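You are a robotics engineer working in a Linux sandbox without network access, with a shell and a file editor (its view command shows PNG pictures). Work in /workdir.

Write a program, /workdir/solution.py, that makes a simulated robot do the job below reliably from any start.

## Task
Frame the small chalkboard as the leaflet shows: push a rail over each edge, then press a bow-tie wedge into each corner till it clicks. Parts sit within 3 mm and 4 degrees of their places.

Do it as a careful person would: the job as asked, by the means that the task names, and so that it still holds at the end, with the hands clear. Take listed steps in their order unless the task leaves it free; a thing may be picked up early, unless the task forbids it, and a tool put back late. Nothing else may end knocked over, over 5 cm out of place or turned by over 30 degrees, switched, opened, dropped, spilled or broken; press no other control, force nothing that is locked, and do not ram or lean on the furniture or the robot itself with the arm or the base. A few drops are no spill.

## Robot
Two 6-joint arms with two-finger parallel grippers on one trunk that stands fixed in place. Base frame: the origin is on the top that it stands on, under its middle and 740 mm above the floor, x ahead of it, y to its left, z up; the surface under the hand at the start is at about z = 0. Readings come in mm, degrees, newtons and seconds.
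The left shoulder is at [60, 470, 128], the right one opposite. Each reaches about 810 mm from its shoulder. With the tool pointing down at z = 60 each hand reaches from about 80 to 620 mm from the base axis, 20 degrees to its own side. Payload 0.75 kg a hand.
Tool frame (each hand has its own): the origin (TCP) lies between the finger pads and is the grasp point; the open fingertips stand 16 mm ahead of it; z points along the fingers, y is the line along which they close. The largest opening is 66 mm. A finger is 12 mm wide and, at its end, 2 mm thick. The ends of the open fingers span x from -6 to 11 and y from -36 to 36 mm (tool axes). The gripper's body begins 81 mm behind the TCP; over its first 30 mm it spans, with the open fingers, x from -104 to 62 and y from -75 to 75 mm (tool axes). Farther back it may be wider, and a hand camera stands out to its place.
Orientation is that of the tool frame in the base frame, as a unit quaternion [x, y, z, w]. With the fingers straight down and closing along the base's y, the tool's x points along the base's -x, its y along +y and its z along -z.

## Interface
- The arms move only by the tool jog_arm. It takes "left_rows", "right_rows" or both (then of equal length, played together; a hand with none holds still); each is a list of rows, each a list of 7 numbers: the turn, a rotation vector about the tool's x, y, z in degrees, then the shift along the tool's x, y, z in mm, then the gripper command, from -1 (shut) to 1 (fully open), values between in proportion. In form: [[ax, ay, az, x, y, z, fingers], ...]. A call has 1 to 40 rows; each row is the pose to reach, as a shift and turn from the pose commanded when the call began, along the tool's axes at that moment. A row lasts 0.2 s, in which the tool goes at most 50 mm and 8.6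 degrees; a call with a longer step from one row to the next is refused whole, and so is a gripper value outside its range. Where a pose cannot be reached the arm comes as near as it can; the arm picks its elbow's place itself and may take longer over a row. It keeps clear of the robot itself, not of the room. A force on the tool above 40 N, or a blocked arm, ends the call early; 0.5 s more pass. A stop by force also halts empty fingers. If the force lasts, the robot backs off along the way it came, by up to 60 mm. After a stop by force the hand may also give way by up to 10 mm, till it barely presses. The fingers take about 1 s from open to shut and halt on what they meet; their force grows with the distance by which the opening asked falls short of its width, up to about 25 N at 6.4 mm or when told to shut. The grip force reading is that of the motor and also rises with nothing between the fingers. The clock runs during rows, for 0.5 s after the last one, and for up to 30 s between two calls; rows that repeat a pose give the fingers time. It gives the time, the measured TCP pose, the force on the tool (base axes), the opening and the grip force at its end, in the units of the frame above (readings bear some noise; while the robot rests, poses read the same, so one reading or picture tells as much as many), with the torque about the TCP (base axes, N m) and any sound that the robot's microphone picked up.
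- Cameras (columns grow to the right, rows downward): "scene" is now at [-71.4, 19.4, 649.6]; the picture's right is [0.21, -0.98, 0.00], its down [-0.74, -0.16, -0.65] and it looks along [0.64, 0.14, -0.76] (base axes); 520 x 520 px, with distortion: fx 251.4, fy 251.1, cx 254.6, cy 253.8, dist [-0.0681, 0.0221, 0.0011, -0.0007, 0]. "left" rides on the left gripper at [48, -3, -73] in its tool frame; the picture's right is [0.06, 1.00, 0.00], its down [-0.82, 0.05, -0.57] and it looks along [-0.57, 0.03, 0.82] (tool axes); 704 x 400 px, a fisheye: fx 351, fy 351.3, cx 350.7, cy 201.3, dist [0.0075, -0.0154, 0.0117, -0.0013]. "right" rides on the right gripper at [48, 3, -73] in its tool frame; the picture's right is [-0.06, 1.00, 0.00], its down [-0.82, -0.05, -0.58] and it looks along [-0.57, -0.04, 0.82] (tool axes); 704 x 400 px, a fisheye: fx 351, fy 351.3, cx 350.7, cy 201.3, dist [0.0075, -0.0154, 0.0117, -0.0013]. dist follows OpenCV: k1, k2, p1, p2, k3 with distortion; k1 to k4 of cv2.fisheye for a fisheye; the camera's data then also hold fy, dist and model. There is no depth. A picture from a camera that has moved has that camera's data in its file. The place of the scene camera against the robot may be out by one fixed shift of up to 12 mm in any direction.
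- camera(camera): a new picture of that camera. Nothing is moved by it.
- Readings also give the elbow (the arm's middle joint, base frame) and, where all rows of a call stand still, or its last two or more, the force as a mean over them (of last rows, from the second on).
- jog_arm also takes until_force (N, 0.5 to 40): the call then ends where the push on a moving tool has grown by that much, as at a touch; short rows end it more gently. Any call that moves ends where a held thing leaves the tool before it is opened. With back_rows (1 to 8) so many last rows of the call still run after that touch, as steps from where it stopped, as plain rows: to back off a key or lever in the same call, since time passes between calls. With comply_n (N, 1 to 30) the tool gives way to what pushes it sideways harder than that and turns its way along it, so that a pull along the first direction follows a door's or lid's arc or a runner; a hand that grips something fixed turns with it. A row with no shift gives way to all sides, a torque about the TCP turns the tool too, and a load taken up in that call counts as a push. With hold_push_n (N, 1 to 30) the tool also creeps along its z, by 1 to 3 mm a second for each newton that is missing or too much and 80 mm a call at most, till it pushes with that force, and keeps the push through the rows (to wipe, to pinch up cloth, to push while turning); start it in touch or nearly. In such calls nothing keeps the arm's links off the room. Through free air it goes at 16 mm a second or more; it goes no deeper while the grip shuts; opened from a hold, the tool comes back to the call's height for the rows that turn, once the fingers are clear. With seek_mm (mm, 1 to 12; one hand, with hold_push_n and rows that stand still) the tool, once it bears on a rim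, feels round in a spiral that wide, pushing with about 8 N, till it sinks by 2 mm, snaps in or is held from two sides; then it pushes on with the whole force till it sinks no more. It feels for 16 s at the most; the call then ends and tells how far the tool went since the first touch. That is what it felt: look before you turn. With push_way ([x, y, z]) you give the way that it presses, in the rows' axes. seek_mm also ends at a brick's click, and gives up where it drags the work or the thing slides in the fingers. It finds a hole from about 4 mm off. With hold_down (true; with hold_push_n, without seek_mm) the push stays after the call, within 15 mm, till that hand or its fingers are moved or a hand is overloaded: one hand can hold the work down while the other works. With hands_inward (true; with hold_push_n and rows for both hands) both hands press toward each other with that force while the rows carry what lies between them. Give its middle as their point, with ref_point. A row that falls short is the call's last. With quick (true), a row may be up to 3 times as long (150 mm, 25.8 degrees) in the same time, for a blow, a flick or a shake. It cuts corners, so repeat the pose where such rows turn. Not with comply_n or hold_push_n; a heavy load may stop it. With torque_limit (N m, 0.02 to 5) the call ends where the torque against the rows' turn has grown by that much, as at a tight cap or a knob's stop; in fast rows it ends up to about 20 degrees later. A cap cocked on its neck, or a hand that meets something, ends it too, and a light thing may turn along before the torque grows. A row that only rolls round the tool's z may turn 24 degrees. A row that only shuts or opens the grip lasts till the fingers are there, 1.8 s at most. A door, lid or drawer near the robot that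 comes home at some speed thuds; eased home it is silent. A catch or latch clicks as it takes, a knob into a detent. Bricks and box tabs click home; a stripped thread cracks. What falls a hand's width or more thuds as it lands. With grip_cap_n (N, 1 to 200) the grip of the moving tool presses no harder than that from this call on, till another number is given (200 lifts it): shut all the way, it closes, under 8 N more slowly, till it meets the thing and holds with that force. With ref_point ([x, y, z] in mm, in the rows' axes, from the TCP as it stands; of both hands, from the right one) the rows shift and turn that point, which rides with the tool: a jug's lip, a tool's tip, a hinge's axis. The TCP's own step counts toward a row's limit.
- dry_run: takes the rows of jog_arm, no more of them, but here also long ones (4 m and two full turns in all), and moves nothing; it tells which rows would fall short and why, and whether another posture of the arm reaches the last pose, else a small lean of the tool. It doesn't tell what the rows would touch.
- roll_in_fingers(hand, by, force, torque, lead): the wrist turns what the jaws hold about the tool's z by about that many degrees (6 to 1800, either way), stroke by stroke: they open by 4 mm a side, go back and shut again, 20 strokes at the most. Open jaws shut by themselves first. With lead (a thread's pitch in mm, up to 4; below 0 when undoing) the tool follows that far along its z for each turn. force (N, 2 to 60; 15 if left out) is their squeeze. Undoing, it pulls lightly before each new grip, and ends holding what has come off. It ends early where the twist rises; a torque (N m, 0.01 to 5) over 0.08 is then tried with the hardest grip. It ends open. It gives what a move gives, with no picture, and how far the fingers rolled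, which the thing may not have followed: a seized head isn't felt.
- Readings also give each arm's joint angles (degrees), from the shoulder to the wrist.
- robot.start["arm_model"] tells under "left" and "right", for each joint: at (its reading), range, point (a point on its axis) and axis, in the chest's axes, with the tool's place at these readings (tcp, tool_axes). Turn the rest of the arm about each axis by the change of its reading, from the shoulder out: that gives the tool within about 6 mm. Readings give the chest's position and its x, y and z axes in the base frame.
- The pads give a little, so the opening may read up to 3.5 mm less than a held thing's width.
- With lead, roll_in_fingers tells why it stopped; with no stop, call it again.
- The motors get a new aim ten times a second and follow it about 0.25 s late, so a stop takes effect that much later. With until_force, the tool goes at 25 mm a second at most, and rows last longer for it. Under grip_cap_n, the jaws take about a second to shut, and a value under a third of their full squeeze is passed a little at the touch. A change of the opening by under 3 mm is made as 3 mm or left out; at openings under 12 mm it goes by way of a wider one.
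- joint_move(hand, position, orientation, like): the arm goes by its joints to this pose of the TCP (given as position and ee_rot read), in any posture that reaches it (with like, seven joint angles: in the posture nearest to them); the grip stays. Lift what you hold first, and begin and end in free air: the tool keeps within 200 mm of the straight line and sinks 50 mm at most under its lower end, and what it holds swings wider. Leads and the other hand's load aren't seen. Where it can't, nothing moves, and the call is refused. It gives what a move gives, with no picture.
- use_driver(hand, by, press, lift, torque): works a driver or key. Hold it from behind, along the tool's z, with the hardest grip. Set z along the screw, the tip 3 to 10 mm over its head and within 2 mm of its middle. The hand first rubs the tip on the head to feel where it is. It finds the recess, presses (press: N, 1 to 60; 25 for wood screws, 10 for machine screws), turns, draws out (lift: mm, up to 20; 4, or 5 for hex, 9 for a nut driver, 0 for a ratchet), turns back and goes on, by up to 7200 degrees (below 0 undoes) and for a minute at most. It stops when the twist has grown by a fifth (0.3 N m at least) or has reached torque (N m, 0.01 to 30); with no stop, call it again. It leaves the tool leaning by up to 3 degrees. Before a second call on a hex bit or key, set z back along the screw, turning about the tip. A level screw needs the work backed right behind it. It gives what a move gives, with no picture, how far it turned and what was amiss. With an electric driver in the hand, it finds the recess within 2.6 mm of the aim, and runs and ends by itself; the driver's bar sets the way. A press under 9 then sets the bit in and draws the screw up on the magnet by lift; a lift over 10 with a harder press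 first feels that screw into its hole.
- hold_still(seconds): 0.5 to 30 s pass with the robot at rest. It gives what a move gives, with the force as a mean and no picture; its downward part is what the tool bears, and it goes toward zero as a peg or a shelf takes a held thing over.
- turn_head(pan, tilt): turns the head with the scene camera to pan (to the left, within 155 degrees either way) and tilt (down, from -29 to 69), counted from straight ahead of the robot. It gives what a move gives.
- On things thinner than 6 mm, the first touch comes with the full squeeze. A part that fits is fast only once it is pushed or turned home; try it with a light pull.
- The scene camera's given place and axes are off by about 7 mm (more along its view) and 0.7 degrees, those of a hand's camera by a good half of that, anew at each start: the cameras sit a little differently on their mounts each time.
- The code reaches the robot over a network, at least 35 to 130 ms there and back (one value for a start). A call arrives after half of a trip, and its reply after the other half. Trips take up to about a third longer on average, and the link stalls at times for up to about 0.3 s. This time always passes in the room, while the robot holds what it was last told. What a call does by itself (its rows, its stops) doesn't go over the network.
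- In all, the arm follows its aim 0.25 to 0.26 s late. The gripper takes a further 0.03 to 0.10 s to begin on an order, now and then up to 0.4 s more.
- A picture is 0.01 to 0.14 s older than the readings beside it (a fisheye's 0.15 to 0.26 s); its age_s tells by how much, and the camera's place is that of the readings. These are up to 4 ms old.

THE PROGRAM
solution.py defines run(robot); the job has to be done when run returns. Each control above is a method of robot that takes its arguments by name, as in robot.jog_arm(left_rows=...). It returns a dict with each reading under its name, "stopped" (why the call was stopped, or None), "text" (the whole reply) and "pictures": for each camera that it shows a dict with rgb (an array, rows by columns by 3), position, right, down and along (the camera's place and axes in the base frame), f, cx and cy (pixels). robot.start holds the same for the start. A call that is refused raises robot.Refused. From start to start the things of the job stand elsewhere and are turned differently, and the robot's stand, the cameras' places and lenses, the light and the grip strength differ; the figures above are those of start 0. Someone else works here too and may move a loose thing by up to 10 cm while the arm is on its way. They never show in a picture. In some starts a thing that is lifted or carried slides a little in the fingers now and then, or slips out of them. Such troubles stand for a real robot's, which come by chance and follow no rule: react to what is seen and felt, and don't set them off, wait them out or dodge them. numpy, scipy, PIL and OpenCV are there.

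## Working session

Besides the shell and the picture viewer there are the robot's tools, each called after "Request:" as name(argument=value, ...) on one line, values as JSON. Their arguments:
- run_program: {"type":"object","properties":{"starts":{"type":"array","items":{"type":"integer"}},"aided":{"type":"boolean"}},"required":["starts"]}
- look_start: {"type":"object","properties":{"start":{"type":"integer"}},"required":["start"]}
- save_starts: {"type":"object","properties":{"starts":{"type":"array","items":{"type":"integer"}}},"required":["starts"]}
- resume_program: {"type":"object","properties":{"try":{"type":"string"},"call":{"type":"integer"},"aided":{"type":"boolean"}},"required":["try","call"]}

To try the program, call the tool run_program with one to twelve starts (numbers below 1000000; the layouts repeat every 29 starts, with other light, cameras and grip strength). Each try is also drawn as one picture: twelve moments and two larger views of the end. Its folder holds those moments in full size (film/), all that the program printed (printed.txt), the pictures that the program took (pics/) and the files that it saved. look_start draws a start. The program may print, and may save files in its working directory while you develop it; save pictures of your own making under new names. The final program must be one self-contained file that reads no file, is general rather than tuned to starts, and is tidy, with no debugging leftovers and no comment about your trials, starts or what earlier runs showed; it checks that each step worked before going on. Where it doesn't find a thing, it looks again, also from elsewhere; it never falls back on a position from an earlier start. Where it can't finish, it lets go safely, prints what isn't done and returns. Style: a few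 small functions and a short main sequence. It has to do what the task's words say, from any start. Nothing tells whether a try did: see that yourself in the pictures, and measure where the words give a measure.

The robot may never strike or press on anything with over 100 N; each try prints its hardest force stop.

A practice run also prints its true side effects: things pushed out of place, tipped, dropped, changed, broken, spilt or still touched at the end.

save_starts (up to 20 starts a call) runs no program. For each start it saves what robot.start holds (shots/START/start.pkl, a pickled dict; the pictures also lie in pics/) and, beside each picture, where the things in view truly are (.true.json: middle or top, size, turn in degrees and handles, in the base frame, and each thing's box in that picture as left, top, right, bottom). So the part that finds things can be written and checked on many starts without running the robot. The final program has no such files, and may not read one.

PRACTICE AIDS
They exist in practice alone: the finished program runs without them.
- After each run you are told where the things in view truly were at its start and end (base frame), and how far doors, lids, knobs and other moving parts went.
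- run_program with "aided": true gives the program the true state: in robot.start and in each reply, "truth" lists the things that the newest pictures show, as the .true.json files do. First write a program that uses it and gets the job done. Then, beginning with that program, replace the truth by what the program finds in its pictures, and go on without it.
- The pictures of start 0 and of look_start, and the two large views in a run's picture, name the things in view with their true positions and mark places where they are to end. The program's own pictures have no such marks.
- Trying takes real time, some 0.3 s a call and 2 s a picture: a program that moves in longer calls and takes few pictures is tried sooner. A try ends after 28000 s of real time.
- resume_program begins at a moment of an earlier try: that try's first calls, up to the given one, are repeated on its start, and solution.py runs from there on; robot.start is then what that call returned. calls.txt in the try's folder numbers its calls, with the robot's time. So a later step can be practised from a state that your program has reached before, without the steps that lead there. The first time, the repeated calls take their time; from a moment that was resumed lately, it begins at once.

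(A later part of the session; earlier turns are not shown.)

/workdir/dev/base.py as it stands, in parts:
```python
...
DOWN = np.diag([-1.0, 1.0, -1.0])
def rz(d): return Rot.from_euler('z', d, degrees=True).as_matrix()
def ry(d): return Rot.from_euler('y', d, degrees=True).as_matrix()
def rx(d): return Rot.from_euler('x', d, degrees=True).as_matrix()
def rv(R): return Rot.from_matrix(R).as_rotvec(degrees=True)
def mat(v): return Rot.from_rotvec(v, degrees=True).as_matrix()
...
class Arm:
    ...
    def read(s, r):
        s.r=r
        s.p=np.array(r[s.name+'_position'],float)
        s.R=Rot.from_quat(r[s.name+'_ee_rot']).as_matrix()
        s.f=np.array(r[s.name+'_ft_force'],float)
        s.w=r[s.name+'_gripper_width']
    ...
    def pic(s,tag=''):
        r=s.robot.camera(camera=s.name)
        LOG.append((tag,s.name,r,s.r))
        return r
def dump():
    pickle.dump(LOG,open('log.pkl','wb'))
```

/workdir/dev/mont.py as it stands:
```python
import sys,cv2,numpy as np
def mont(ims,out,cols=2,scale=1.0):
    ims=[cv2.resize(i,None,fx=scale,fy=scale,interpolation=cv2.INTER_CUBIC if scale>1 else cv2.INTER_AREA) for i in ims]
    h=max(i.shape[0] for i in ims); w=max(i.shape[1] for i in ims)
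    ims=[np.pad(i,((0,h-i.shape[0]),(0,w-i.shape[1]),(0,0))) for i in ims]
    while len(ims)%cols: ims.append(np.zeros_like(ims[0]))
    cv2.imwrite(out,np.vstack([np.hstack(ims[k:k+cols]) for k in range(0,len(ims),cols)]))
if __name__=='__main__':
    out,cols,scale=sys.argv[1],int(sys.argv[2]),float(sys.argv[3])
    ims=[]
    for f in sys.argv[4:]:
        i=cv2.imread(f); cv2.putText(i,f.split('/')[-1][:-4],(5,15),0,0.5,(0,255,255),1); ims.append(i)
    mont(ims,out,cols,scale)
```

View /workdir/dev/m1.png

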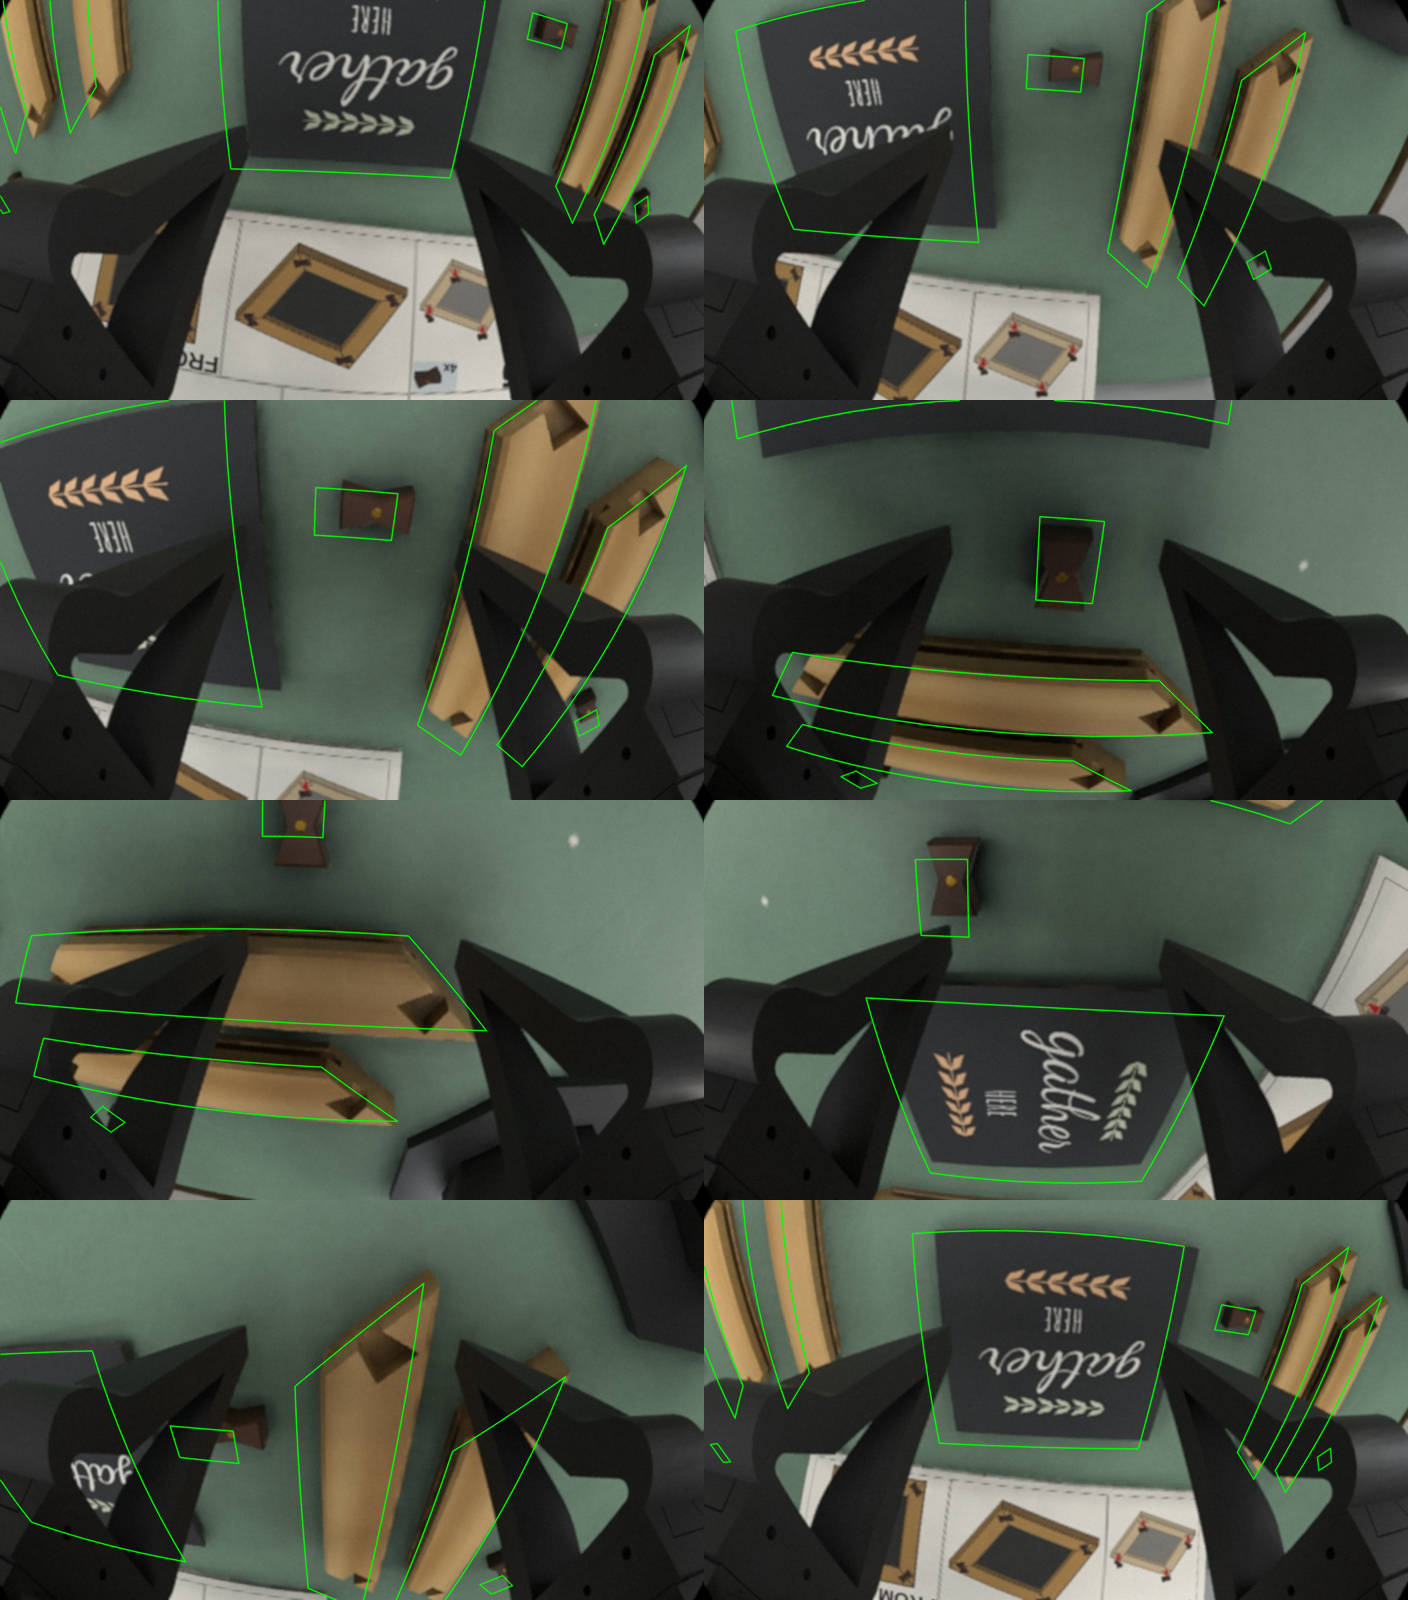

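```bash
cd /workdir; python3 -c "
import cv2,sys
sys.path.insert(0,'dev')
from mont import mont
P='runs/004_start2/pics/'
def c(n,x,y,w=160,h=120,g=1.0): return cv2.convertScaleAbs(cv2.imread(P+n+'_left.png')[y:y+h,x:x+w],alpha=g)
mont([c('025',300,60,g=1.4),c('018',370,120,g=1.4),c('016',370,235,g=1.4),c('016',280,110,g=2.5),c('020',380,15,g=2),c('013',470,0,g=1.4)],'dev/m1.png',2,4.5)
"
```

```text
(no output)
```

View /workdir/dev/m1.png

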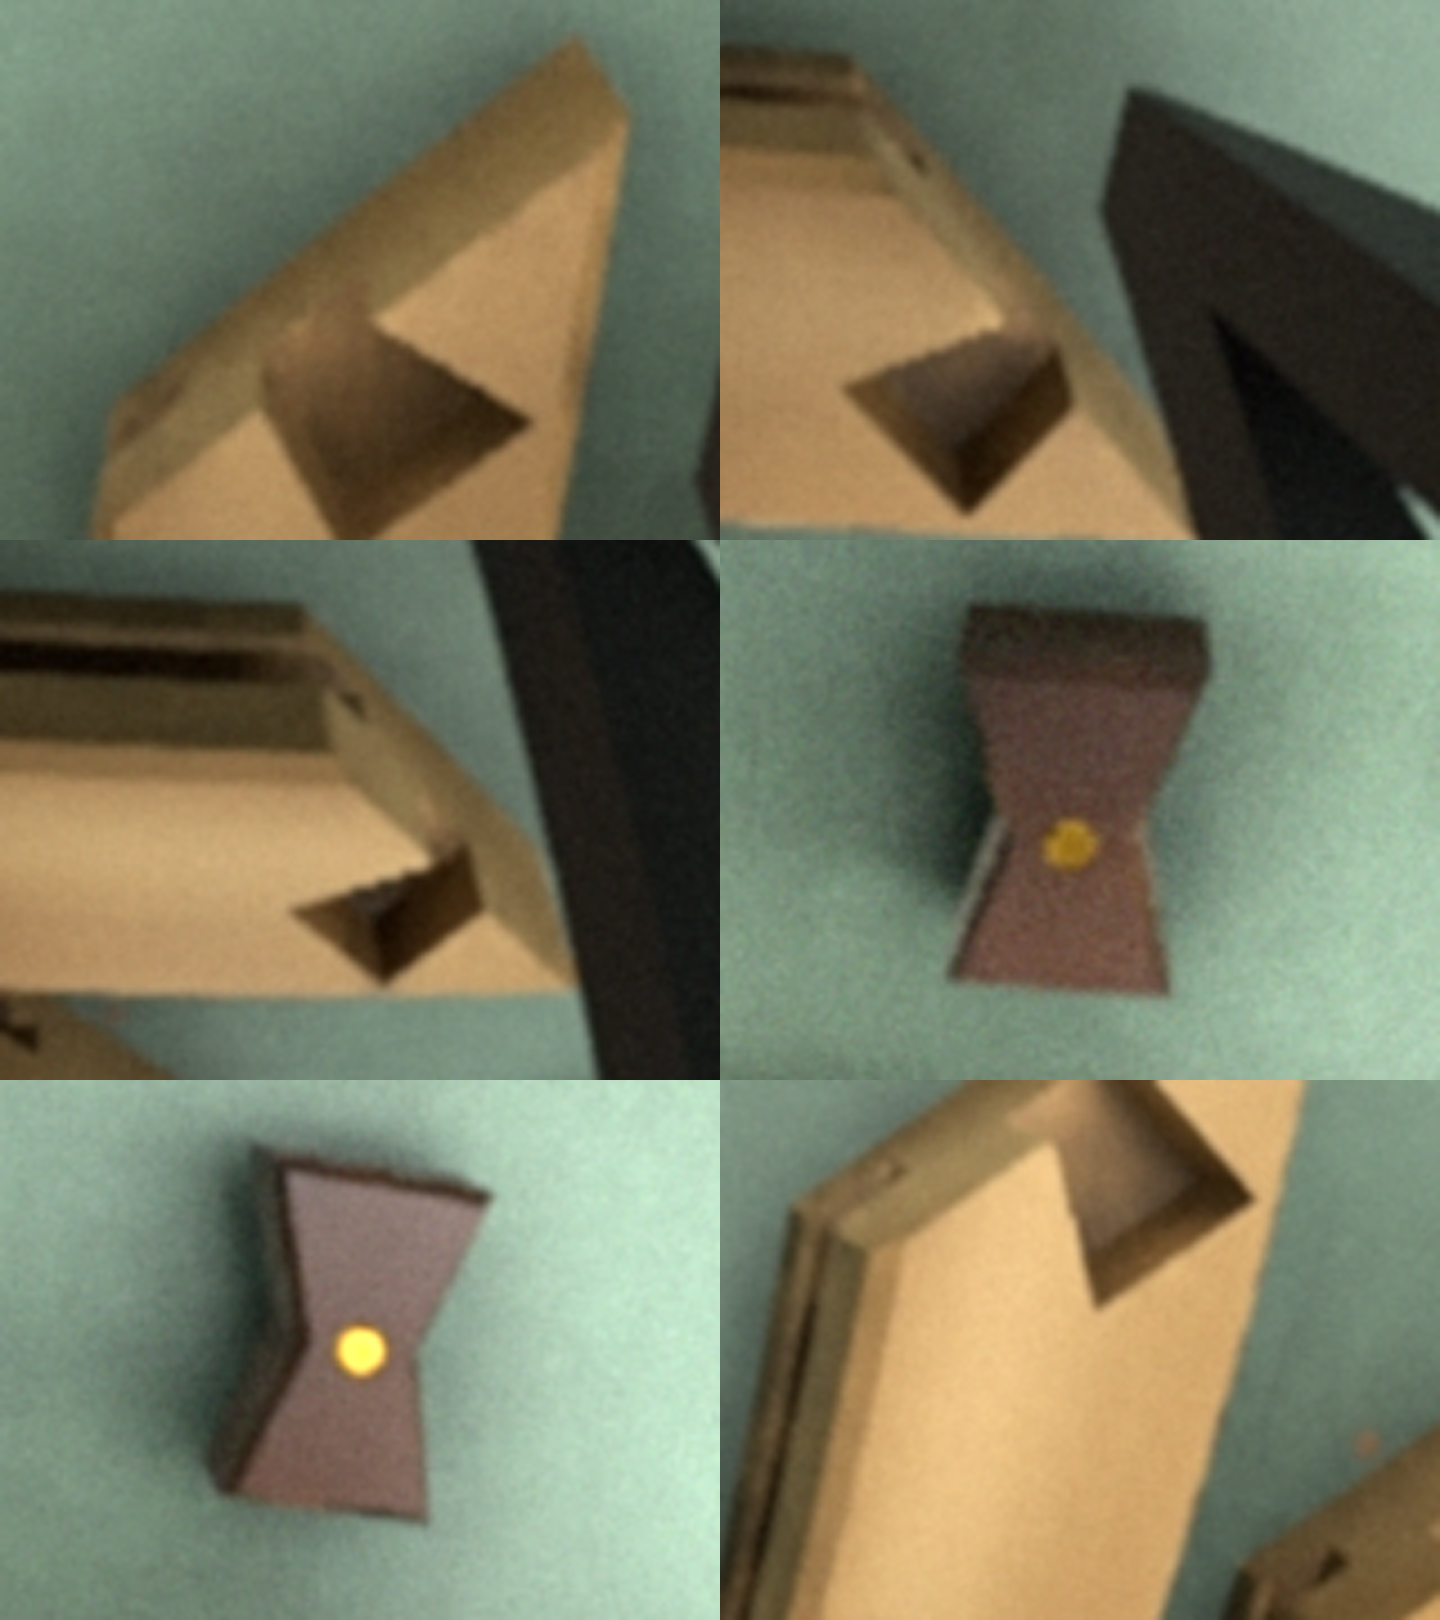

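```bash
cd /workdir; cat > dev/e2.py <<'E'
def jm(A,p,R):
    r=A.robot.joint_move(hand=A.name,position=[float(v) for v in p],orientation=[float(v) for v in Rot.from_matrix(R).as_quat()])
    A.read(r); A.cp=np.array(p,float); A.cR=R.copy()
    print('jm',A.name,p,(A.p-p).round(1),rv(A.R@R.T).round(1),r['time_s'])
    MOV.append((A.name,'jm',A.cp,A.cR,r))
MOV=[]
def go(A,p,R,tag='go',**kw):
    r=A.go(p,R,**kw); MOV.append((A.name,tag,A.cp,A.cR,r))
def run(robot):
    rng=np.random.default_rng(0)
    L=Arm(robot,'left'); R=Arm(robot,'right')
    jm(R,[330,-300,250],DOWN)
    B=np.array([360,125,10.])
    for A,park,y0 in ((L,[300,420,250],-55),(R,[330,-300,250],62)):
        jm(A,[300,125,200],DOWN)
        go(A,None,None,hold=2); A.pic()
        for yaw in ([0,0,0,0,45,45,90,90,45,0,-45,-45,-90,-90,-90,-135,-135,-180,-180,-135,-90,-45,0,0] if A is L else [0,0,0,0,-45,-45,-90,-90,-45,0,45,45,90,90,90,135,135,180,180,135,90,45,0,0]):
            yaw=yaw+rng.uniform(-10,10)*(abs(yaw)<170)-np.sign(yaw)*5
            h=rng.uniform(110,190)
            Rr=rz(yaw)@ry(rng.uniform(-5,15))@rx(rng.uniform(-8,8))@DOWN
            ax=Rr@np.array([-0.42,0,0.9]); cam=B-ax*(h+73)/abs(ax[2])+[*rng.uniform(-15,15,2),0]
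            p=cam-Rr@np.array([48,0,-73.])
            p[0]=min(p[0],400)
            go(A,p,Rr,hold=2); A.pic()
        go(A,[300,125,120],DOWN,hold=2); A.pic()
        for ax in range(3):
            for d in [2,4,6,8,10,12,14,16,14,12,10,8,6,4,2,0,-2,-4,-6,-8]:
                p=np.array([300,125,120.]); p[ax]+=d*(1.5 if ax==2 else 1)
                go(A,p,DOWN,tag='step%d'%ax,hold=1)
                if d in (16,-8): A.pic()
        go(A,park,DOWN)
    dump(); pickle.dump((MOV,robot.start),open('mov.pkl','wb'))
E
cat dev/base.py dev/e2.py > solution.py
```

```text
(no output)
```

Request:
run_program(starts=[0], aided=true)

```text
start 0: the program crashed; ended at 125 s after 122 calls; force stops 0; side effects: none; picture: runs/005_start0/film.png
truly, at the start (base frame, mm): grooved frame rail middle [298.0, 423.0, 11.0], turned 96.0 degrees; grooved frame rail middle [296.0, -28.0, 11.0], turned 172.0 degrees; grooved frame rail middle [292.0, -134.0, 11.0], turned 3.0 degrees; grooved frame rail middle [245.0, 272.0, 11.0], turned -3.0 degrees; bow-tie wedge middle [491.0, 461.0, 7.0], turned 8.0 degrees; bow-tie wedge middle [444.0, 324.0, 7.0], turned 124.0 degrees; bow-tie wedge middle [229.0, -227.0, 7.0], turned -60.0 degrees; bow-tie wedge middle [399.0, -242.0, 7.0], turned -50.0 degrees; small lettered chalkboard middle [360.0, 125.0, 8.0], turned -90.0 degrees; frame leaflet middle [605.0, 202.0, 133.0], turned -93.0 degrees; pumpkin rib middle [300.0, -349.0, 67.0], turned 90.0 degrees; pumpkin rib middle [365.0, -349.0, 67.0], turned 90.0 degrees; pumpkin rib middle [430.0, -349.0, 67.0], turned 90.0 degrees; lantern roof middle [285.0, 672.0, 34.0], turned -88.0 degrees
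truly, at the end (base frame, mm): grooved frame rail middle [298.0, 423.0, 11.0], turned 96.0 degrees; grooved frame rail middle [296.0, -28.0, 11.0], turned 172.0 degrees; grooved frame rail middle [292.0, -134.0, 11.0], turned 3.0 degrees; grooved frame rail middle [245.0, 272.0, 11.0], turned -3.0 degrees; bow-tie wedge middle [491.0, 461.0, 7.0], turned 8.0 degrees; bow-tie wedge middle [444.0, 324.0, 7.0], turned 124.0 degrees; bow-tie wedge middle [229.0, -227.0, 7.0], turned -60.0 degrees; bow-tie wedge middle [399.0, -242.0, 7.0], turned -50.0 degrees; pumpkin rib middle [300.0, -349.0, 67.0], turned 90.0 degrees; pumpkin rib middle [365.0, -349.0, 67.0], turned 90.0 degrees; pumpkin rib middle [430.0, -349.0, 67.0], turned 90.0 degrees; slotted oak stand middle [365.0, -535.0, 64.0], turned -90.0 degrees; lantern roof middle [285.0, 672.0, 34.0], turned -88.0 degrees; small lettered chalkboard middle [360.0, 125.0, 8.0], turned -90.0 degrees; frame leaflet middle [605.0, 202.0, 133.0], turned -93.0 degrees; pumpkin leaflet middle [619.0, -535.0, 133.0], turned -90.0 degrees
[ 1.2  1.  -4.7] w 66.0 stop None t 106.6 []
left cmd [300. 125. 141.] err [ -1.2   2.5 -20.1] rot [2.3 1.5 0.1] f [-1.   0.1 -4.2] w 66.0 stop None t 107.6 []
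left cmd [300. 125. 144.] err [ -1.1   2.8 -20.9] rot [2.4 1.5 0.1] f [ 0.4 -0.3 -3.5] w 66.0 stop None t 108.7 []
left cmd [300. 125. 141.] err [ -0.9   2.4 -17.4] rot [2.3 1.5 0.1] f [ 2.9 -3.  -0.6] w 66.0 stop None t 109.8 []
left cmd [300. 125. 138.] err [ -0.3   1.3 -14.5] rot [1.9 1.3 0. ] f [ 3.4 -4.2  0.1] w 66.0 stop None t 110.9 []
left cmd [300. 125. 135.] err [  0.2   0.7 -12.5] rot [1.7 1.  0. ] f [ 3.3 -5.   0.2] w 66.0 stop None t 111.9 []
left cmd [300. 125. 132.] err [  0.5   0.4 -11.2] rot [1.5 0.9 0. ] f [ 3.1 -4.7  1.4] w 66.0 stop None t 113.0 []
left cmd [300. 125. 129.] err [ 0.7  0.5 -9.5] rot [1.4 0.8 0. ] f [ 3.  -4.3  1.1] w 66.0 stop None t 114.0 []
left cmd [300. 125. 126.] err [ 0.6  0.6 -8.5] rot [1.1 0.7 0. ] f [ 3.1 -3.3  0. ] w 66.0 stop None t 115.3 []
left cmd [300. 125. 123.] err [ 0.4  0.5 -7.2] rot [1.  0.6 0. ] f [ 2.7 -2.6  1.4] w 66.0 stop None t 116.3 []
left cmd [300. 125. 120.] err [ 0.7  0.2 -6.3] rot [0.9 0.5 0. ] f [ 1.2 -3.4  2.7] w 66.0 stop None t 117.4 []
left cmd [300. 125. 117.] err [ 0.6  0.1 -4.1] rot [0.8 0.5 0. ] f [ 1.6 -2.4  1.8] w 66.0 stop None t 118.4 []
left cmd [300. 125. 114.] err [ 0.1  0.4 -3.9] rot [0.7 0.5 0. ] f [ 1.3 -1.9  2. ] w 66.0 stop None t 119.5 []
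left cmd [300. 125. 111.] err [ 0.5  0.2 -2.8] rot [0.5 0.2 0. ] f [ 0.7 -1.5  1.7] w 66.0 stop None t 120.5 []
left cmd [300. 125. 108.] err [ 0.8 -0.3 -1. ] rot [0.3 0.1 0. ] f [ 1.5 -2.1  2.3] w 66.0 stop None t 121.6 []
left cmd [300. 420. 250.] err [  0.6  -1.9 -11. ] rot [0.7 1.8 0. ] f [ 0.4  0.5 -3.3] w 66.0 stop None t 124.3 []
Traceback (most recent call last):
  File "solution.py", line 54, in run
    jm(A,[300,125,200],DOWN)
    ~~^^^^^^^^^^^^^^^^^^^^^^
  File "solution.py", line 41, in jm
    r=A.robot.joint_move(hand=A.name,position=[float(v) for v in p],orientation=[float(v) for v in Rot.from_matrix(R).as_quat()])
Refused: it found no way there; nothing moved
```

```bash
cd /workdir; cut -c1-120 runs/005_start0/printed.txt | sed 's/w 66.0 stop None//; s/left cmd//' | head -78; ls runs/005_start0/pics/*left.png | wc -l; P=runs/005_start0/pics; python3 dev/mont.py dev/m1.png 4 0.55 $(ls $P/*left.png | head -26| tail -24)
```

```text
jm right [330, -300, 250] [  0.8   1.7 -10.9] [-1.   1.6  0.1] 2.4
jm left [300, 125, 200] [-1.7  4.5 -4.6] [0.8 0.7 0. ] 3.8
 [300. 125. 200.] err [-1.3  3.3 -5.3] rot [0.7 0.6 0. ] f [-3.5  4.  -1.9]  t 5.0 []
 [306.4 153.4 145.9] err [ -0.    1.6 -14.6] rot [ 2.   1.4 -0.2] f [ 4.6 -6.3  1.5]  t 6.6 []
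 [326.   89.  174.4] err [-0.2  3.2 -5.8] rot [ 0.5  0.3 -0.1] f [-5.   7.  -3.4]  t 8.4 []
 [353.5 133.4 116. ] err [ -2.3   2.4 -17.8] rot [ 2.1  1.7 -0. ] f [ 5.6 -5.9  0.1]  t 10.2 []
 [296.9 150.4 158.1] err [  0.3   1.2 -14.2] rot [ 1.9  1.5 -0. ] f [ 5.1 -5.8  2. ]  t 12.0 []
 [368.7 109.7 141.4] err [-2.1  2.6 -6.5] rot [ 0.5  0.3 -0.4] f [-7.7  5.7 -2.5]  t 14.8 []
 [323.7  71.4 153.2] err [ -0.6   1.8 -23.9] rot [ 2.4  1.9 -0. ] f [ 2.1 -2.6 -2.1]  t 16.6 []
 [353.7  98.7 181.9] err [  0.9  -0.3 -20.4] rot [ 2.1  1.4 -0.4] f [ 6.5 -6.7  1.7]  t 19.1 []
 [364.1  86.1 145.2] err [ 0.2  3.6 -5.4] rot [0.6 0.6 0.1] f [-6.7  8.1 -2.4]  t 20.8 []
 [339.5 105.9 179.1] err [  1.4  -0.9 -19.3] rot [2.  1.4 0. ] f [ 5.4 -7.1  1.2]  t 23.6 []
 [319.  103.8 129.1] err [-0.3 -0.4 -0.8] rot [0.3 0.1 0.5] f [ 0.5 -0.6  2.5]  t 26.0 []
 [311.3 164.5 138.7] err [ -0.7  -0.1 -15.2] rot [1.8 1.4 0.1] f [ 6.1 -4.6 -0.1]  t 28.4 []
 [334.  197.7 193.9] err [ -2.   -0.7 -17.1] rot [1.8 1.4 0.1] f [-2.1  0.1 -3.1]  t 29.9 []
 [363.8 193.  192.5] err [-1.3  1.3 -4.6] rot [0.4 0.7 0.4] f [-5.2  5.2 -3.4]  t 32.3 []
 [355.2 156.8 149.5] err [-1.7  2.5 -3.1] rot [0.7 0.5 0. ] f [-2.9  4.6 -0.8]  t 33.9 []
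 [327.8 164.1 172.5] err [  1.9   0.  -15. ] rot [2.  1.5 0.4] f [ 5.8 -5.9  0.7]  t 35.6 []
 [400.  230.8 202. ] err [ -0.2   0.2 -19.5] rot [1.6 1.9 0. ] f [-0.4 -1.1 -2.9]  t 38.0 []
 [368.2 146.  189.3] err [-1.1  2.8 -5.9] rot [0.4 0.5 0.1] f [-3.5  6.2 -3.6]  t 40.0 []
 [400.  146.1 193.6] err [-0.5  1.9 -5.1] rot [0.4 0.3 0.2] f [-5.3  6.1 -3.6]  t 42.4 []
 [400.   93.2 173.7] err [ 0.2  3.6 -6.7] rot [ 0.4  0.7 -0. ] f [-6.5  8.6 -4.1]  t 44.0 []
 [393.  116.  152.3] err [ 1.  -1.1 -3.1] rot [ 0.  -0.2 -0.5] f [ 0.6 -0.7  3. ]  t 46.8 []
 [350.1 129.8 144.8] err [  2.7   0.6 -19.5] rot [ 2.3  1.7 -0.1] f [ 6.7 -7.2  0.4]  t 49.2 []
 [321.3 162.  140.4] err [  0.    0.  -15.2] rot [ 1.7  1.4 -0.4] f [ 5.5 -5.7  0.4]  t 52.1 []
 [313.8 126.5 164.2] err [ 0.6  3.2 -5.2] rot [ 0.7  0.3 -0. ] f [-4.6  5.6 -1.2]  t 54.5 []
 [338.4 105.7 144.9] err [-1.1  2.7 -5.6] rot [ 0.8  0.5 -0.5] f [-4.3  4.9 -2.1]  t 56.1 []
 [300. 125. 120.] err [ -1.2   1.5 -16.8] rot [1.9 1.4 0.3] f [ 4.4 -5.8 -0.2]  t 57.7 []
 [302. 125. 120.] err [ -3.3   1.8 -16.3] rot [1.9 1.3 0.1] f [ 2.  -3.1 -0.3]  t 58.9 []
 [304. 125. 120.] err [ -3.9   2.2 -15.8] rot [1.9 1.3 0.1] f [-1.6  0.9 -3.4]  t 60.0 []
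 [306. 125. 120.] err [ -3.4   3.1 -14.9] rot [1.8 1.1 0.1] f [-1.5  1.9 -2.4]  t 61.0 []
 [308. 125. 120.] err [ -3.    2.7 -13.2] rot [1.5 1.  0.1] f [-1.4  2.9 -2.7]  t 62.0 []
 [310. 125. 120.] err [ -3.2   2.2 -11.4] rot [1.3 0.9 0.1] f [-3.9  3.1 -2.5]  t 63.1 []
 [312. 125. 120.] err [ -3.    2.4 -10.2] rot [1.1 0.8 0.1] f [-3.9  3.4 -2.1]  t 64.1 []
 [314. 125. 120.] err [-3.1  2.8 -8.9] rot [1.  0.7 0.1] f [-3.8  4.3 -2.4]  t 65.2 []
 [316. 125. 120.] err [-2.6  3.1 -7.5] rot [0.9 0.6 0.1] f [-4.   3.9 -2.5]  t 66.2 []
 [314. 125. 120.] err [-0.4  2.9 -7.3] rot [0.8 0.5 0.1] f [-2.8  3.1 -2.1]  t 67.4 []
 [312. 125. 120.] err [ 0.6  2.  -7.3] rot [0.9 0.5 0. ] f [0.5 0.4 0.6]  t 68.5 []
 [310. 125. 120.] err [ 0.9  0.9 -7.2] rot [0.9 0.6 0. ] f [ 1.5 -2.1  1. ]  t 69.5 []
 [308. 125. 120.] err [ 1.2  0.5 -8. ] rot [1.  0.6 0. ] f [ 3.1 -3.1  1. ]  t 70.5 []
 [306. 125. 120.] err [  0.3   0.9 -10.1] rot [1.3 0.8 0. ] f [ 2.6 -4.2  0.9]  t 71.6 []
 [304. 125. 120.] err [  0.8   0.6 -10.7] rot [ 1.3  0.9 -0.1] f [ 3.4 -4.8  1.2]  t 72.6 []
 [302. 125. 120.] err [  0.8   0.5 -11.7] rot [1.5 1.  0. ] f [ 3.  -4.7  0.7]  t 73.7 []
 [300. 125. 120.] err [  1.3   0.4 -13.3] rot [1.6 1.  0. ] f [ 4.8 -5.   0.2]  t 74.8 []
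 [298. 125. 120.] err [  1.    1.2 -14.9] rot [1.8 1.1 0. ] f [ 3.4 -5.   0.8]  t 75.8 []
 [296. 125. 120.] err [  0.2   0.8 -16. ] rot [1.9 1.3 0. ] f [ 4.  -6.2 -0.8]  t 76.9 []
 [294. 125. 120.] err [  1.4   1.4 -16.6] rot [2.1 1.3 0. ] f [ 5.3 -5.9  0.2]  t 77.9 []
 [292. 125. 120.] err [  0.7   1.2 -16.3] rot [2.1 1.3 0. ] f [ 4.5 -6.2  0.1]  t 79.0 []
 [300. 127. 120.] err [ -3.6   1.9 -16.1] rot [2.1 1.3 0.1] f [ 0.2  0.6 -1.8]  t 80.2 []
 [300. 129. 120.] err [ -2.    0.9 -16.1] rot [2.1 1.3 0.1] f [ 3.1 -5.1 -0.1]  t 81.2 []
 [300. 131. 120.] err [ -0.6   0.  -16. ] rot [2.1 1.3 0.1] f [ 4.1 -6.7  0. ]  t 82.2 []
 [300. 133. 120.] err [ -1.3   0.6 -16.2] rot [2.1 1.3 0.1] f [ 3.8 -6.8  0.8]  t 83.3 []
 [300. 135. 120.] err [ -1.1   0.5 -16.8] rot [2.1 1.4 0.1] f [ 3.8 -6.3  0.4]  t 84.3 []
 [300. 137. 120.] err [ -1.3   0.9 -16.6] rot [1.9 1.3 0.1] f [ 4.8 -6.7  0.8]  t 85.4 []
 [300. 139. 120.] err [ -1.4   1.  -16.3] rot [1.9 1.3 0.1] f [ 4.  -5.9 -0.1]  t 86.4 []
 [300. 141. 120.] err [ -0.8   0.4 -15.7] rot [1.9 1.3 0.1] f [ 4.5 -5.9  0.4]  t 87.5 []
 [300. 139. 120.] err [ -0.8   2.5 -15.5] rot [1.9 1.3 0.1] f [ 1.7 -1.2 -1.6]  t 88.7 []
 [300. 137. 120.] err [ -1.7   3.8 -15. ] rot [1.9 1.1 0. ] f [-0.2  0.2 -1.4]  t 89.7 []
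 [300. 135. 120.] err [ -1.2   4.  -13.3] rot [1.6 1.  0. ] f [-1.4  3.  -2.4]  t 90.8 []
 [300. 133. 120.] err [ -2.    3.5 -11.8] rot [ 1.4  0.9 -0.1] f [-1.7  3.1 -2.8]  t 91.8 []
 [300. 131. 120.] err [-1.2  3.7 -9.6] rot [ 1.   0.7 -0.1] f [-2.4  3.9 -2.2]  t 92.8 []
 [300. 129. 120.] err [-1.3  3.5 -7.2] rot [ 0.9  0.5 -0.1] f [-4.1  4.6 -1.4]  t 93.9 []
 [300. 127. 120.] err [-1.3  3.9 -5.7] rot [ 0.7  0.3 -0.1] f [-3.2  6.  -0.6]  t 94.9 []
 [300. 125. 120.] err [-1.2  3.4 -4.3] rot [ 0.6  0.3 -0.1] f [-3.3  5.7 -2.4]  t 96.0 []
 [300. 123. 120.] err [-0.7  3.2 -5.5] rot [ 0.7  0.3 -0.1] f [-3.5  4.9 -1.4]  t 97.0 []
 [300. 121. 120.] err [-0.9  3.4 -5.5] rot [ 0.7  0.3 -0.1] f [-4.1  5.  -1.8]  t 98.1 []
 [300. 119. 120.] err [-0.8  2.9 -5.3] rot [ 0.6  0.3 -0.1] f [-3.9  5.9 -1.3]  t 99.1 []
 [300. 117. 120.] err [-0.9  3.1 -5.2] rot [0.6 0.3 0. ] f [-3.8  5.9 -1. ]  t 100.2 []
 [300. 125. 123.] err [  0.7  -0.3 -10.9] rot [1.1 0.6 0.1] f [ 2.8 -4.4  0.8]  t 101.3 []
 [300. 125. 126.] err [ -0.4   1.3 -13.7] rot [1.6 0.9 0.1] f [-0.1 -1.4 -1.3]  t 102.4 []
 [300. 125. 129.] err [ -1.2   2.8 -16.4] rot [1.9 1.3 0.1] f [-0.8  0.8 -1.8]  t 103.4 []
 [300. 125. 132.] err [ -0.5   2.5 -17. ] rot [1.9 1.3 0.1] f [-0.4  1.1 -3.6]  t 104.5 []
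 [300. 125. 135.] err [ -1.1   3.  -18.5] rot [2.2 1.4 0. ] f [-0.7  1.7 -3.4]  t 105.5 []
 [300. 125. 138.] err [ -1.3   2.9 -20. ] rot [2.3 1.5 0.1] f [ 1.2  1.  -4.7]  t 106.6 []
 [300. 125. 141.] err [ -1.2   2.5 -20.1] rot [2.3 1.5 0.1] f [-1.   0.1 -4.2]  t 107.6 []
 [300. 125. 144.] err [ -1.1   2.8 -20.9] rot [2.4 1.5 0.1] f [ 0.4 -0.3 -3.5]  t 108.7 []
 [300. 125. 141.] err [ -0.9   2.4 -17.4] rot [2.3 1.5 0.1] f [ 2.9 -3.  -0.6]  t 109.8 []
 [300. 125. 138.] err [ -0.3   1.3 -14.5] rot [1.9 1.3 0. ] f [ 3.4 -4.2  0.1]  t 110.9 []
33
```

View /workdir/dev/m1.png

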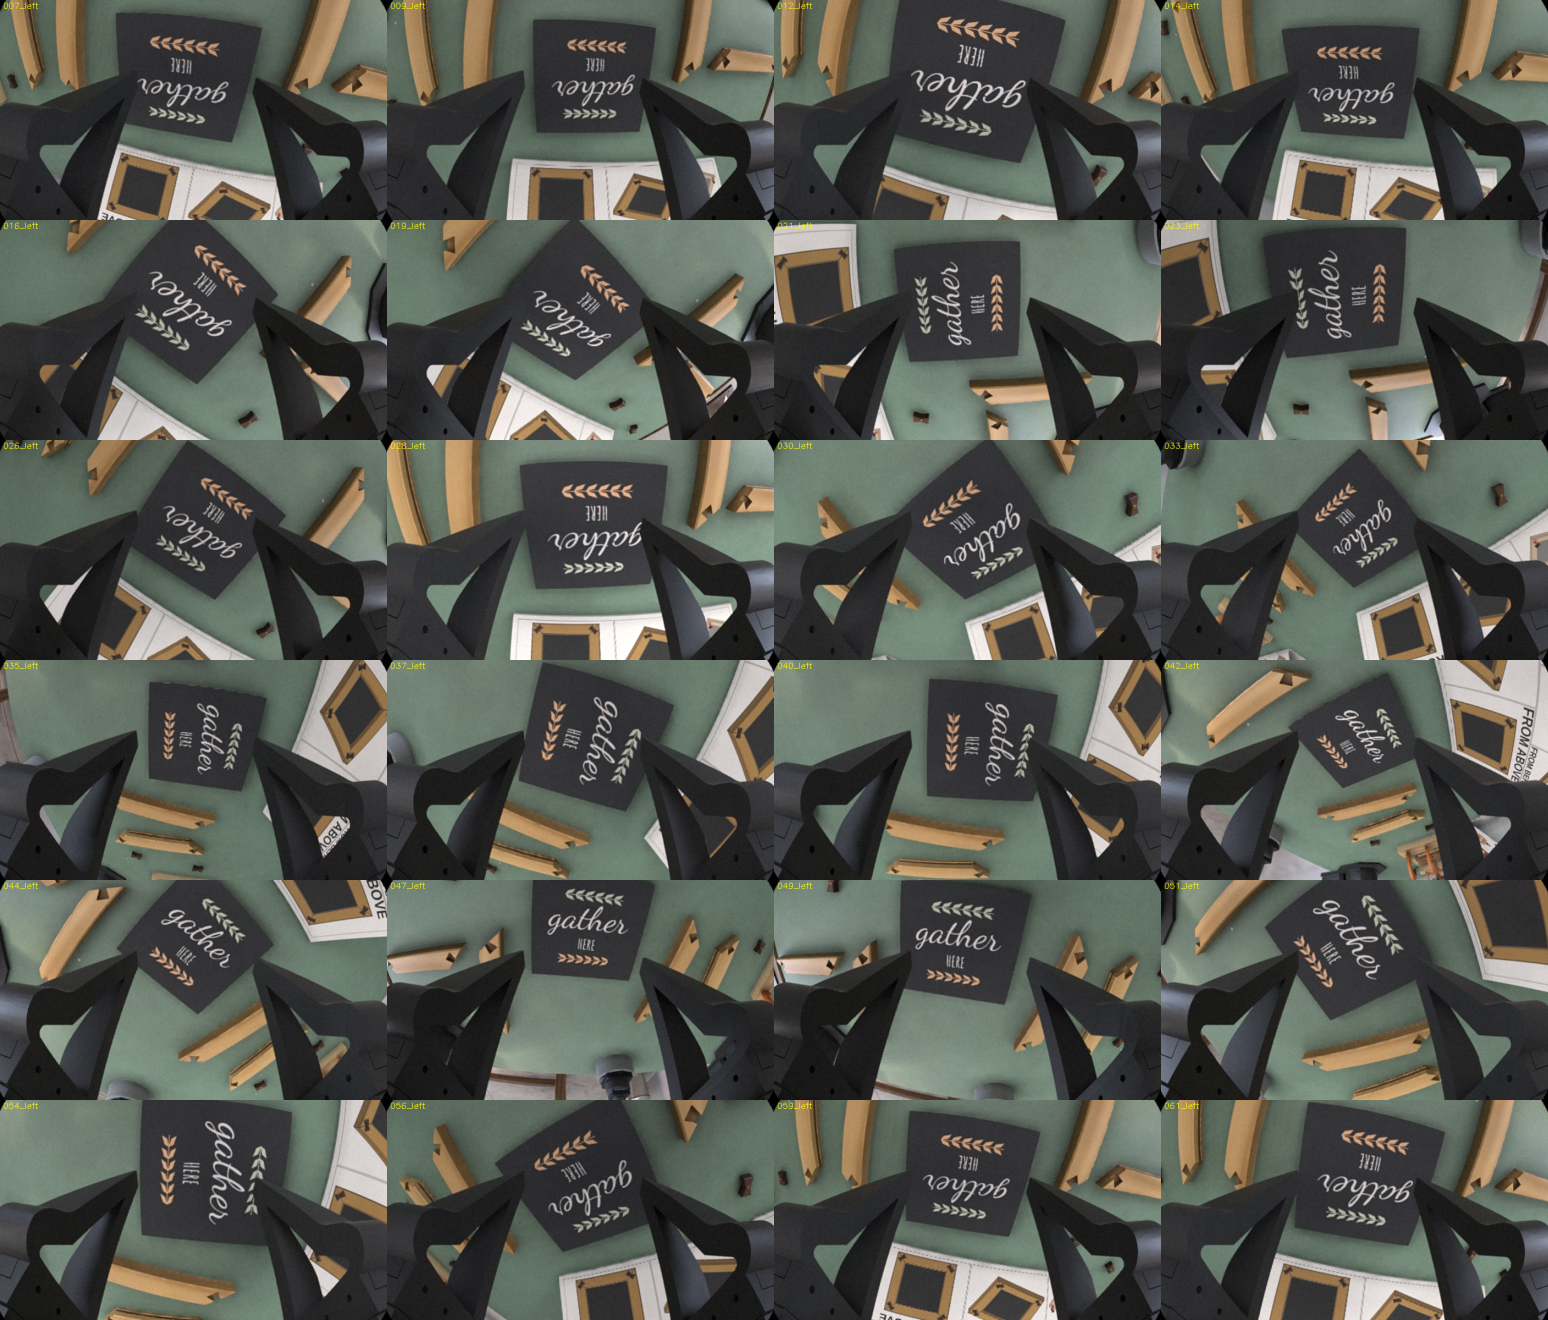

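```bash
cd /workdir/dev; cat > kin0.py <<'E'
from base import *
J6=[0,1,3,4,5,6]
class Kin:
    def __init__(s,start,name):
        m=start['arm_model'][name]
        s.at=np.array(m['at'])[J6]; s.ax=np.array(m['axis'])[J6]; s.ax/=np.linalg.norm(s.ax,axis=1)[:,None]
        c=np.array(start['chest position']); s.pt=np.array(m['point'])[J6]+c; s.tcp=np.array(m['tcp'])+c
        s.R0=Rot.from_matrix(np.array(m['tool_axes']).T).as_matrix(); s.rng=np.array(m['range'])[J6]
    def fk(s,q,jac=False):
        R=np.eye(3); t=np.zeros(3); A=[];P=[]
        for a,p,Ri in zip(s.ax,s.pt,mat(s.ax*(q-s.at)[:,None])):
            A.append(R@a); P.append(R@p+t)
            t=t+R@(p-Ri@p); R=R@Ri
        p=R@s.tcp+t
        if jac:
            A=np.array(A); return p,R@s.R0,np.vstack([np.cross(A,p-np.array(P)).T*np.pi/180,A.T]),np.array(P)
        return p,R@s.R0
    def ik(s,p,R,q):
        q=np.array(q,float)
        for _ in range(50):
            p1,R1,J,_=s.fk(q,True); e=np.r_[p-p1,rv(R@R1.T)]
            if np.abs(e).max()<1e-4: break
            d=np.linalg.solve(J.T@J+1e-3*np.eye(6),J.T@e); q+=d*min(1,20/np.abs(d).max())
        return q
E
cat > t2.py <<'E'
from kin0 import *
import re
np.set_printoptions(suppress=True,linewidth=170,precision=2)
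st=pickle.load(open('../shots/0/start.pkl','rb')); K=Kin(st,'left')
q=K.at
lines=[l for l in open('../runs/005_start0/printed.txt') if l.startswith('left cmd')]
prev=None
for l in lines[25:]:
    v=[np.array(x.split(),float) for x in re.findall(r'\[([^\]]+)\]',l)]
    qc=K.ik(v[0],DOWN,q); qm=K.ik(v[0]+v[1],mat(v[2])@DOWN,qc); q=qc
    print(v[0],'qc',qc[:3],'q-qc',qm-qc,'f',v[3])
E
python3 t2.py | awk 'NR<=42 && (NR%2==1) || NR>42'
```

```text
[300. 125. 120.] qc [55.14 14.39 91.88] q-qc [-0.02  2.11  0.28  0.07 -0.03  0.26] f [ 4.4 -5.8 -0.2]
[304. 125. 120.] qc [54.69 14.81 91.26] q-qc [ 0.27  1.62  0.79 -0.03 -0.11  0.38] f [-1.6  0.9 -3.4]
[308. 125. 120.] qc [54.25 15.24 90.64] q-qc [ 0.14  1.16  0.93 -0.06 -0.29  0.26] f [-1.4  2.9 -2.7]
[312. 125. 120.] qc [53.82 15.67 90.  ] q-qc [ 0.14  0.74  0.94  0.   -0.32  0.24] f [-3.9  3.4 -2.1]
[316. 125. 120.] qc [53.39 16.1  89.35] q-qc [ 0.06  0.35  0.98 -0.06 -0.25  0.17] f [-4.   3.9 -2.5]
[312. 125. 120.] qc [53.82 15.67 90.  ] q-qc [-0.16  0.81  0.25 -0.14 -0.04 -0.12] f [0.5 0.4 0.6]
[308. 125. 120.] qc [54.25 15.24 90.64] q-qc [-0.12  1.23 -0.22 -0.1   0.15 -0.09] f [ 3.1 -3.1  1. ]
[304. 125. 120.] qc [54.69 14.81 91.26] q-qc [-0.13  1.59 -0.2  -0.02  0.2  -0.22] f [ 3.4 -4.8  1.2]
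[300. 125. 120.] qc [55.14 14.39 91.88] q-qc [-0.13  2.02 -0.3  -0.1   0.17 -0.1 ] f [ 4.8 -5.   0.2]
[296. 125. 120.] qc [55.59 13.98 92.48] q-qc [-0.08  2.27 -0.12 -0.01  0.14 -0.08] f [ 4.  -6.2 -0.8]
[292. 125. 120.] qc [56.04 13.57 93.07] q-qc [-0.12  2.39 -0.21 -0.1   0.28 -0.09] f [ 4.5 -6.2  0.1]
[300. 129. 120.] qc [54.82 13.8  92.74] q-qc [ 0.22  2.15  0.11 -0.14  0.21  0.36] f [ 3.1 -5.1 -0.1]
[300. 133. 120.] qc [54.5 13.2 93.6] q-qc [ 0.17  2.27 -0.04 -0.16  0.23  0.32] f [ 3.8 -6.8  0.8]
[300. 137. 120.] qc [54.18 12.62 94.44] q-qc [ 0.1   2.16  0.23 -0.05 -0.09  0.22] f [ 4.8 -6.7  0.8]
[300. 141. 120.] qc [53.85 12.03 95.27] q-qc [ 0.09  2.23 -0.03 -0.07  0.1   0.21] f [ 4.5 -5.9  0.4]
[300. 137. 120.] qc [54.18 12.62 94.44] q-qc [-0.01  1.53  0.84 -0.23 -0.18  0.06] f [-0.2  0.2 -1.4]
[300. 133. 120.] qc [54.5 13.2 93.6] q-qc [-0.02  1.01  0.93 -0.09 -0.27 -0.09] f [-1.7  3.1 -2.8]
[300. 129. 120.] qc [54.82 13.8  92.74] q-qc [-0.08  0.4   0.87 -0.12 -0.24 -0.14] f [-4.1  4.6 -1.4]
[300. 125. 120.] qc [55.14 14.39 91.88] q-qc [-0.08  0.02  0.83 -0.1  -0.19 -0.16] f [-3.3  5.7 -2.4]
[300. 121. 120.] qc [55.45 14.99 91.  ] q-qc [-0.09  0.17  0.85 -0.16 -0.27 -0.14] f [-4.1  5.  -1.8]
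[300. 117. 120.] qc [55.75 15.6  90.1 ] q-qc [-0.09  0.14  0.83 -0.09 -0.31 -0.07] f [-3.8  5.9 -1. ]
[300. 125. 126.] qc [55.14 14.08 91.13] q-qc [ 0.03  1.66  0.31 -0.18 -0.14  0.18] f [-0.1 -1.4 -1.3]
[300. 125. 129.] qc [55.14 13.93 90.75] q-qc [-0.07  1.79  0.67 -0.02 -0.16  0.03] f [-0.8  0.8 -1.8]
[300. 125. 132.] qc [55.14 13.79 90.37] q-qc [-0.13  1.91  0.6  -0.02 -0.21 -0.02] f [-0.4  1.1 -3.6]
[300. 125. 135.] qc [55.14 13.65 89.98] q-qc [-0.06  2.03  0.74 -0.11 -0.16 -0.03] f [-0.7  1.7 -3.4]
[300. 125. 138.] qc [55.14 13.52 89.58] q-qc [-0.04  2.16  0.84 -0.09 -0.26  0.08] f [ 1.2  1.  -4.7]
[300. 125. 141.] qc [55.14 13.39 89.17] q-qc [-0.02  2.21  0.78 -0.08 -0.25  0.1 ] f [-1.   0.1 -4.2]
[300. 125. 144.] qc [55.14 13.27 88.76] q-qc [-0.03  2.24  0.9  -0.14 -0.31  0.11] f [ 0.4 -0.3 -3.5]
[300. 125. 141.] qc [55.14 13.39 89.17] q-qc [-0.05  2.12  0.38 -0.09  0.24  0.07] f [ 2.9 -3.  -0.6]
[300. 125. 138.] qc [55.14 13.52 89.58] q-qc [-0.06  1.94  0.06 -0.02  0.3  -0.05] f [ 3.4 -4.2  0.1]
[300. 125. 135.] qc [55.14 13.65 89.98] q-qc [-0.    1.78 -0.11 -0.16  0.29  0.03] f [ 3.3 -5.   0.2]
[300. 125. 132.] qc [55.14 13.79 90.37] q-qc [-0.03  1.67 -0.2  -0.12  0.28  0.  ] f [ 3.1 -4.7  1.4]
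[300. 125. 129.] qc [55.14 13.93 90.75] q-qc [-0.05  1.51 -0.31 -0.15  0.41 -0.01] f [ 3.  -4.3  1.1]
[300. 125. 126.] qc [55.14 14.08 91.13] q-qc [-0.09  1.25 -0.13 -0.06  0.18 -0.07] f [ 3.1 -3.3  0. ]
[300. 125. 123.] qc [55.14 14.23 91.51] q-qc [-0.05  1.09 -0.16 -0.08  0.23 -0.02] f [ 2.7 -2.6  1.4]
[300. 125. 120.] qc [55.14 14.39 91.88] q-qc [-0.04  1.04 -0.26 -0.11  0.25 -0.01] f [ 1.2 -3.4  2.7]
[300. 125. 117.] qc [55.14 14.55 92.24] q-qc [-0.05  0.87 -0.46 -0.05  0.53 -0.04] f [ 1.6 -2.4  1.8]
[300. 125. 114.] qc [55.14 14.72 92.59] q-qc [-0.05  0.72 -0.27  0.01  0.41 -0.05] f [ 1.3 -1.9  2. ]
[300. 125. 111.] qc [55.14 14.89 92.94] q-qc [-0.01  0.52 -0.2  -0.13  0.21  0.03] f [ 0.7 -1.5  1.7]
[300. 125. 108.] qc [55.14 15.07 93.28] q-qc [-0.02  0.38 -0.35 -0.09  0.28  0.01] f [ 1.5 -2.1  2.3]
[300. 420. 250.] qc [ 11.71 -21.38 107.42] q-qc [ 0.65  1.33  1.02 -0.3  -0.44  0.63] f [ 0.4  0.5 -3.3]
```

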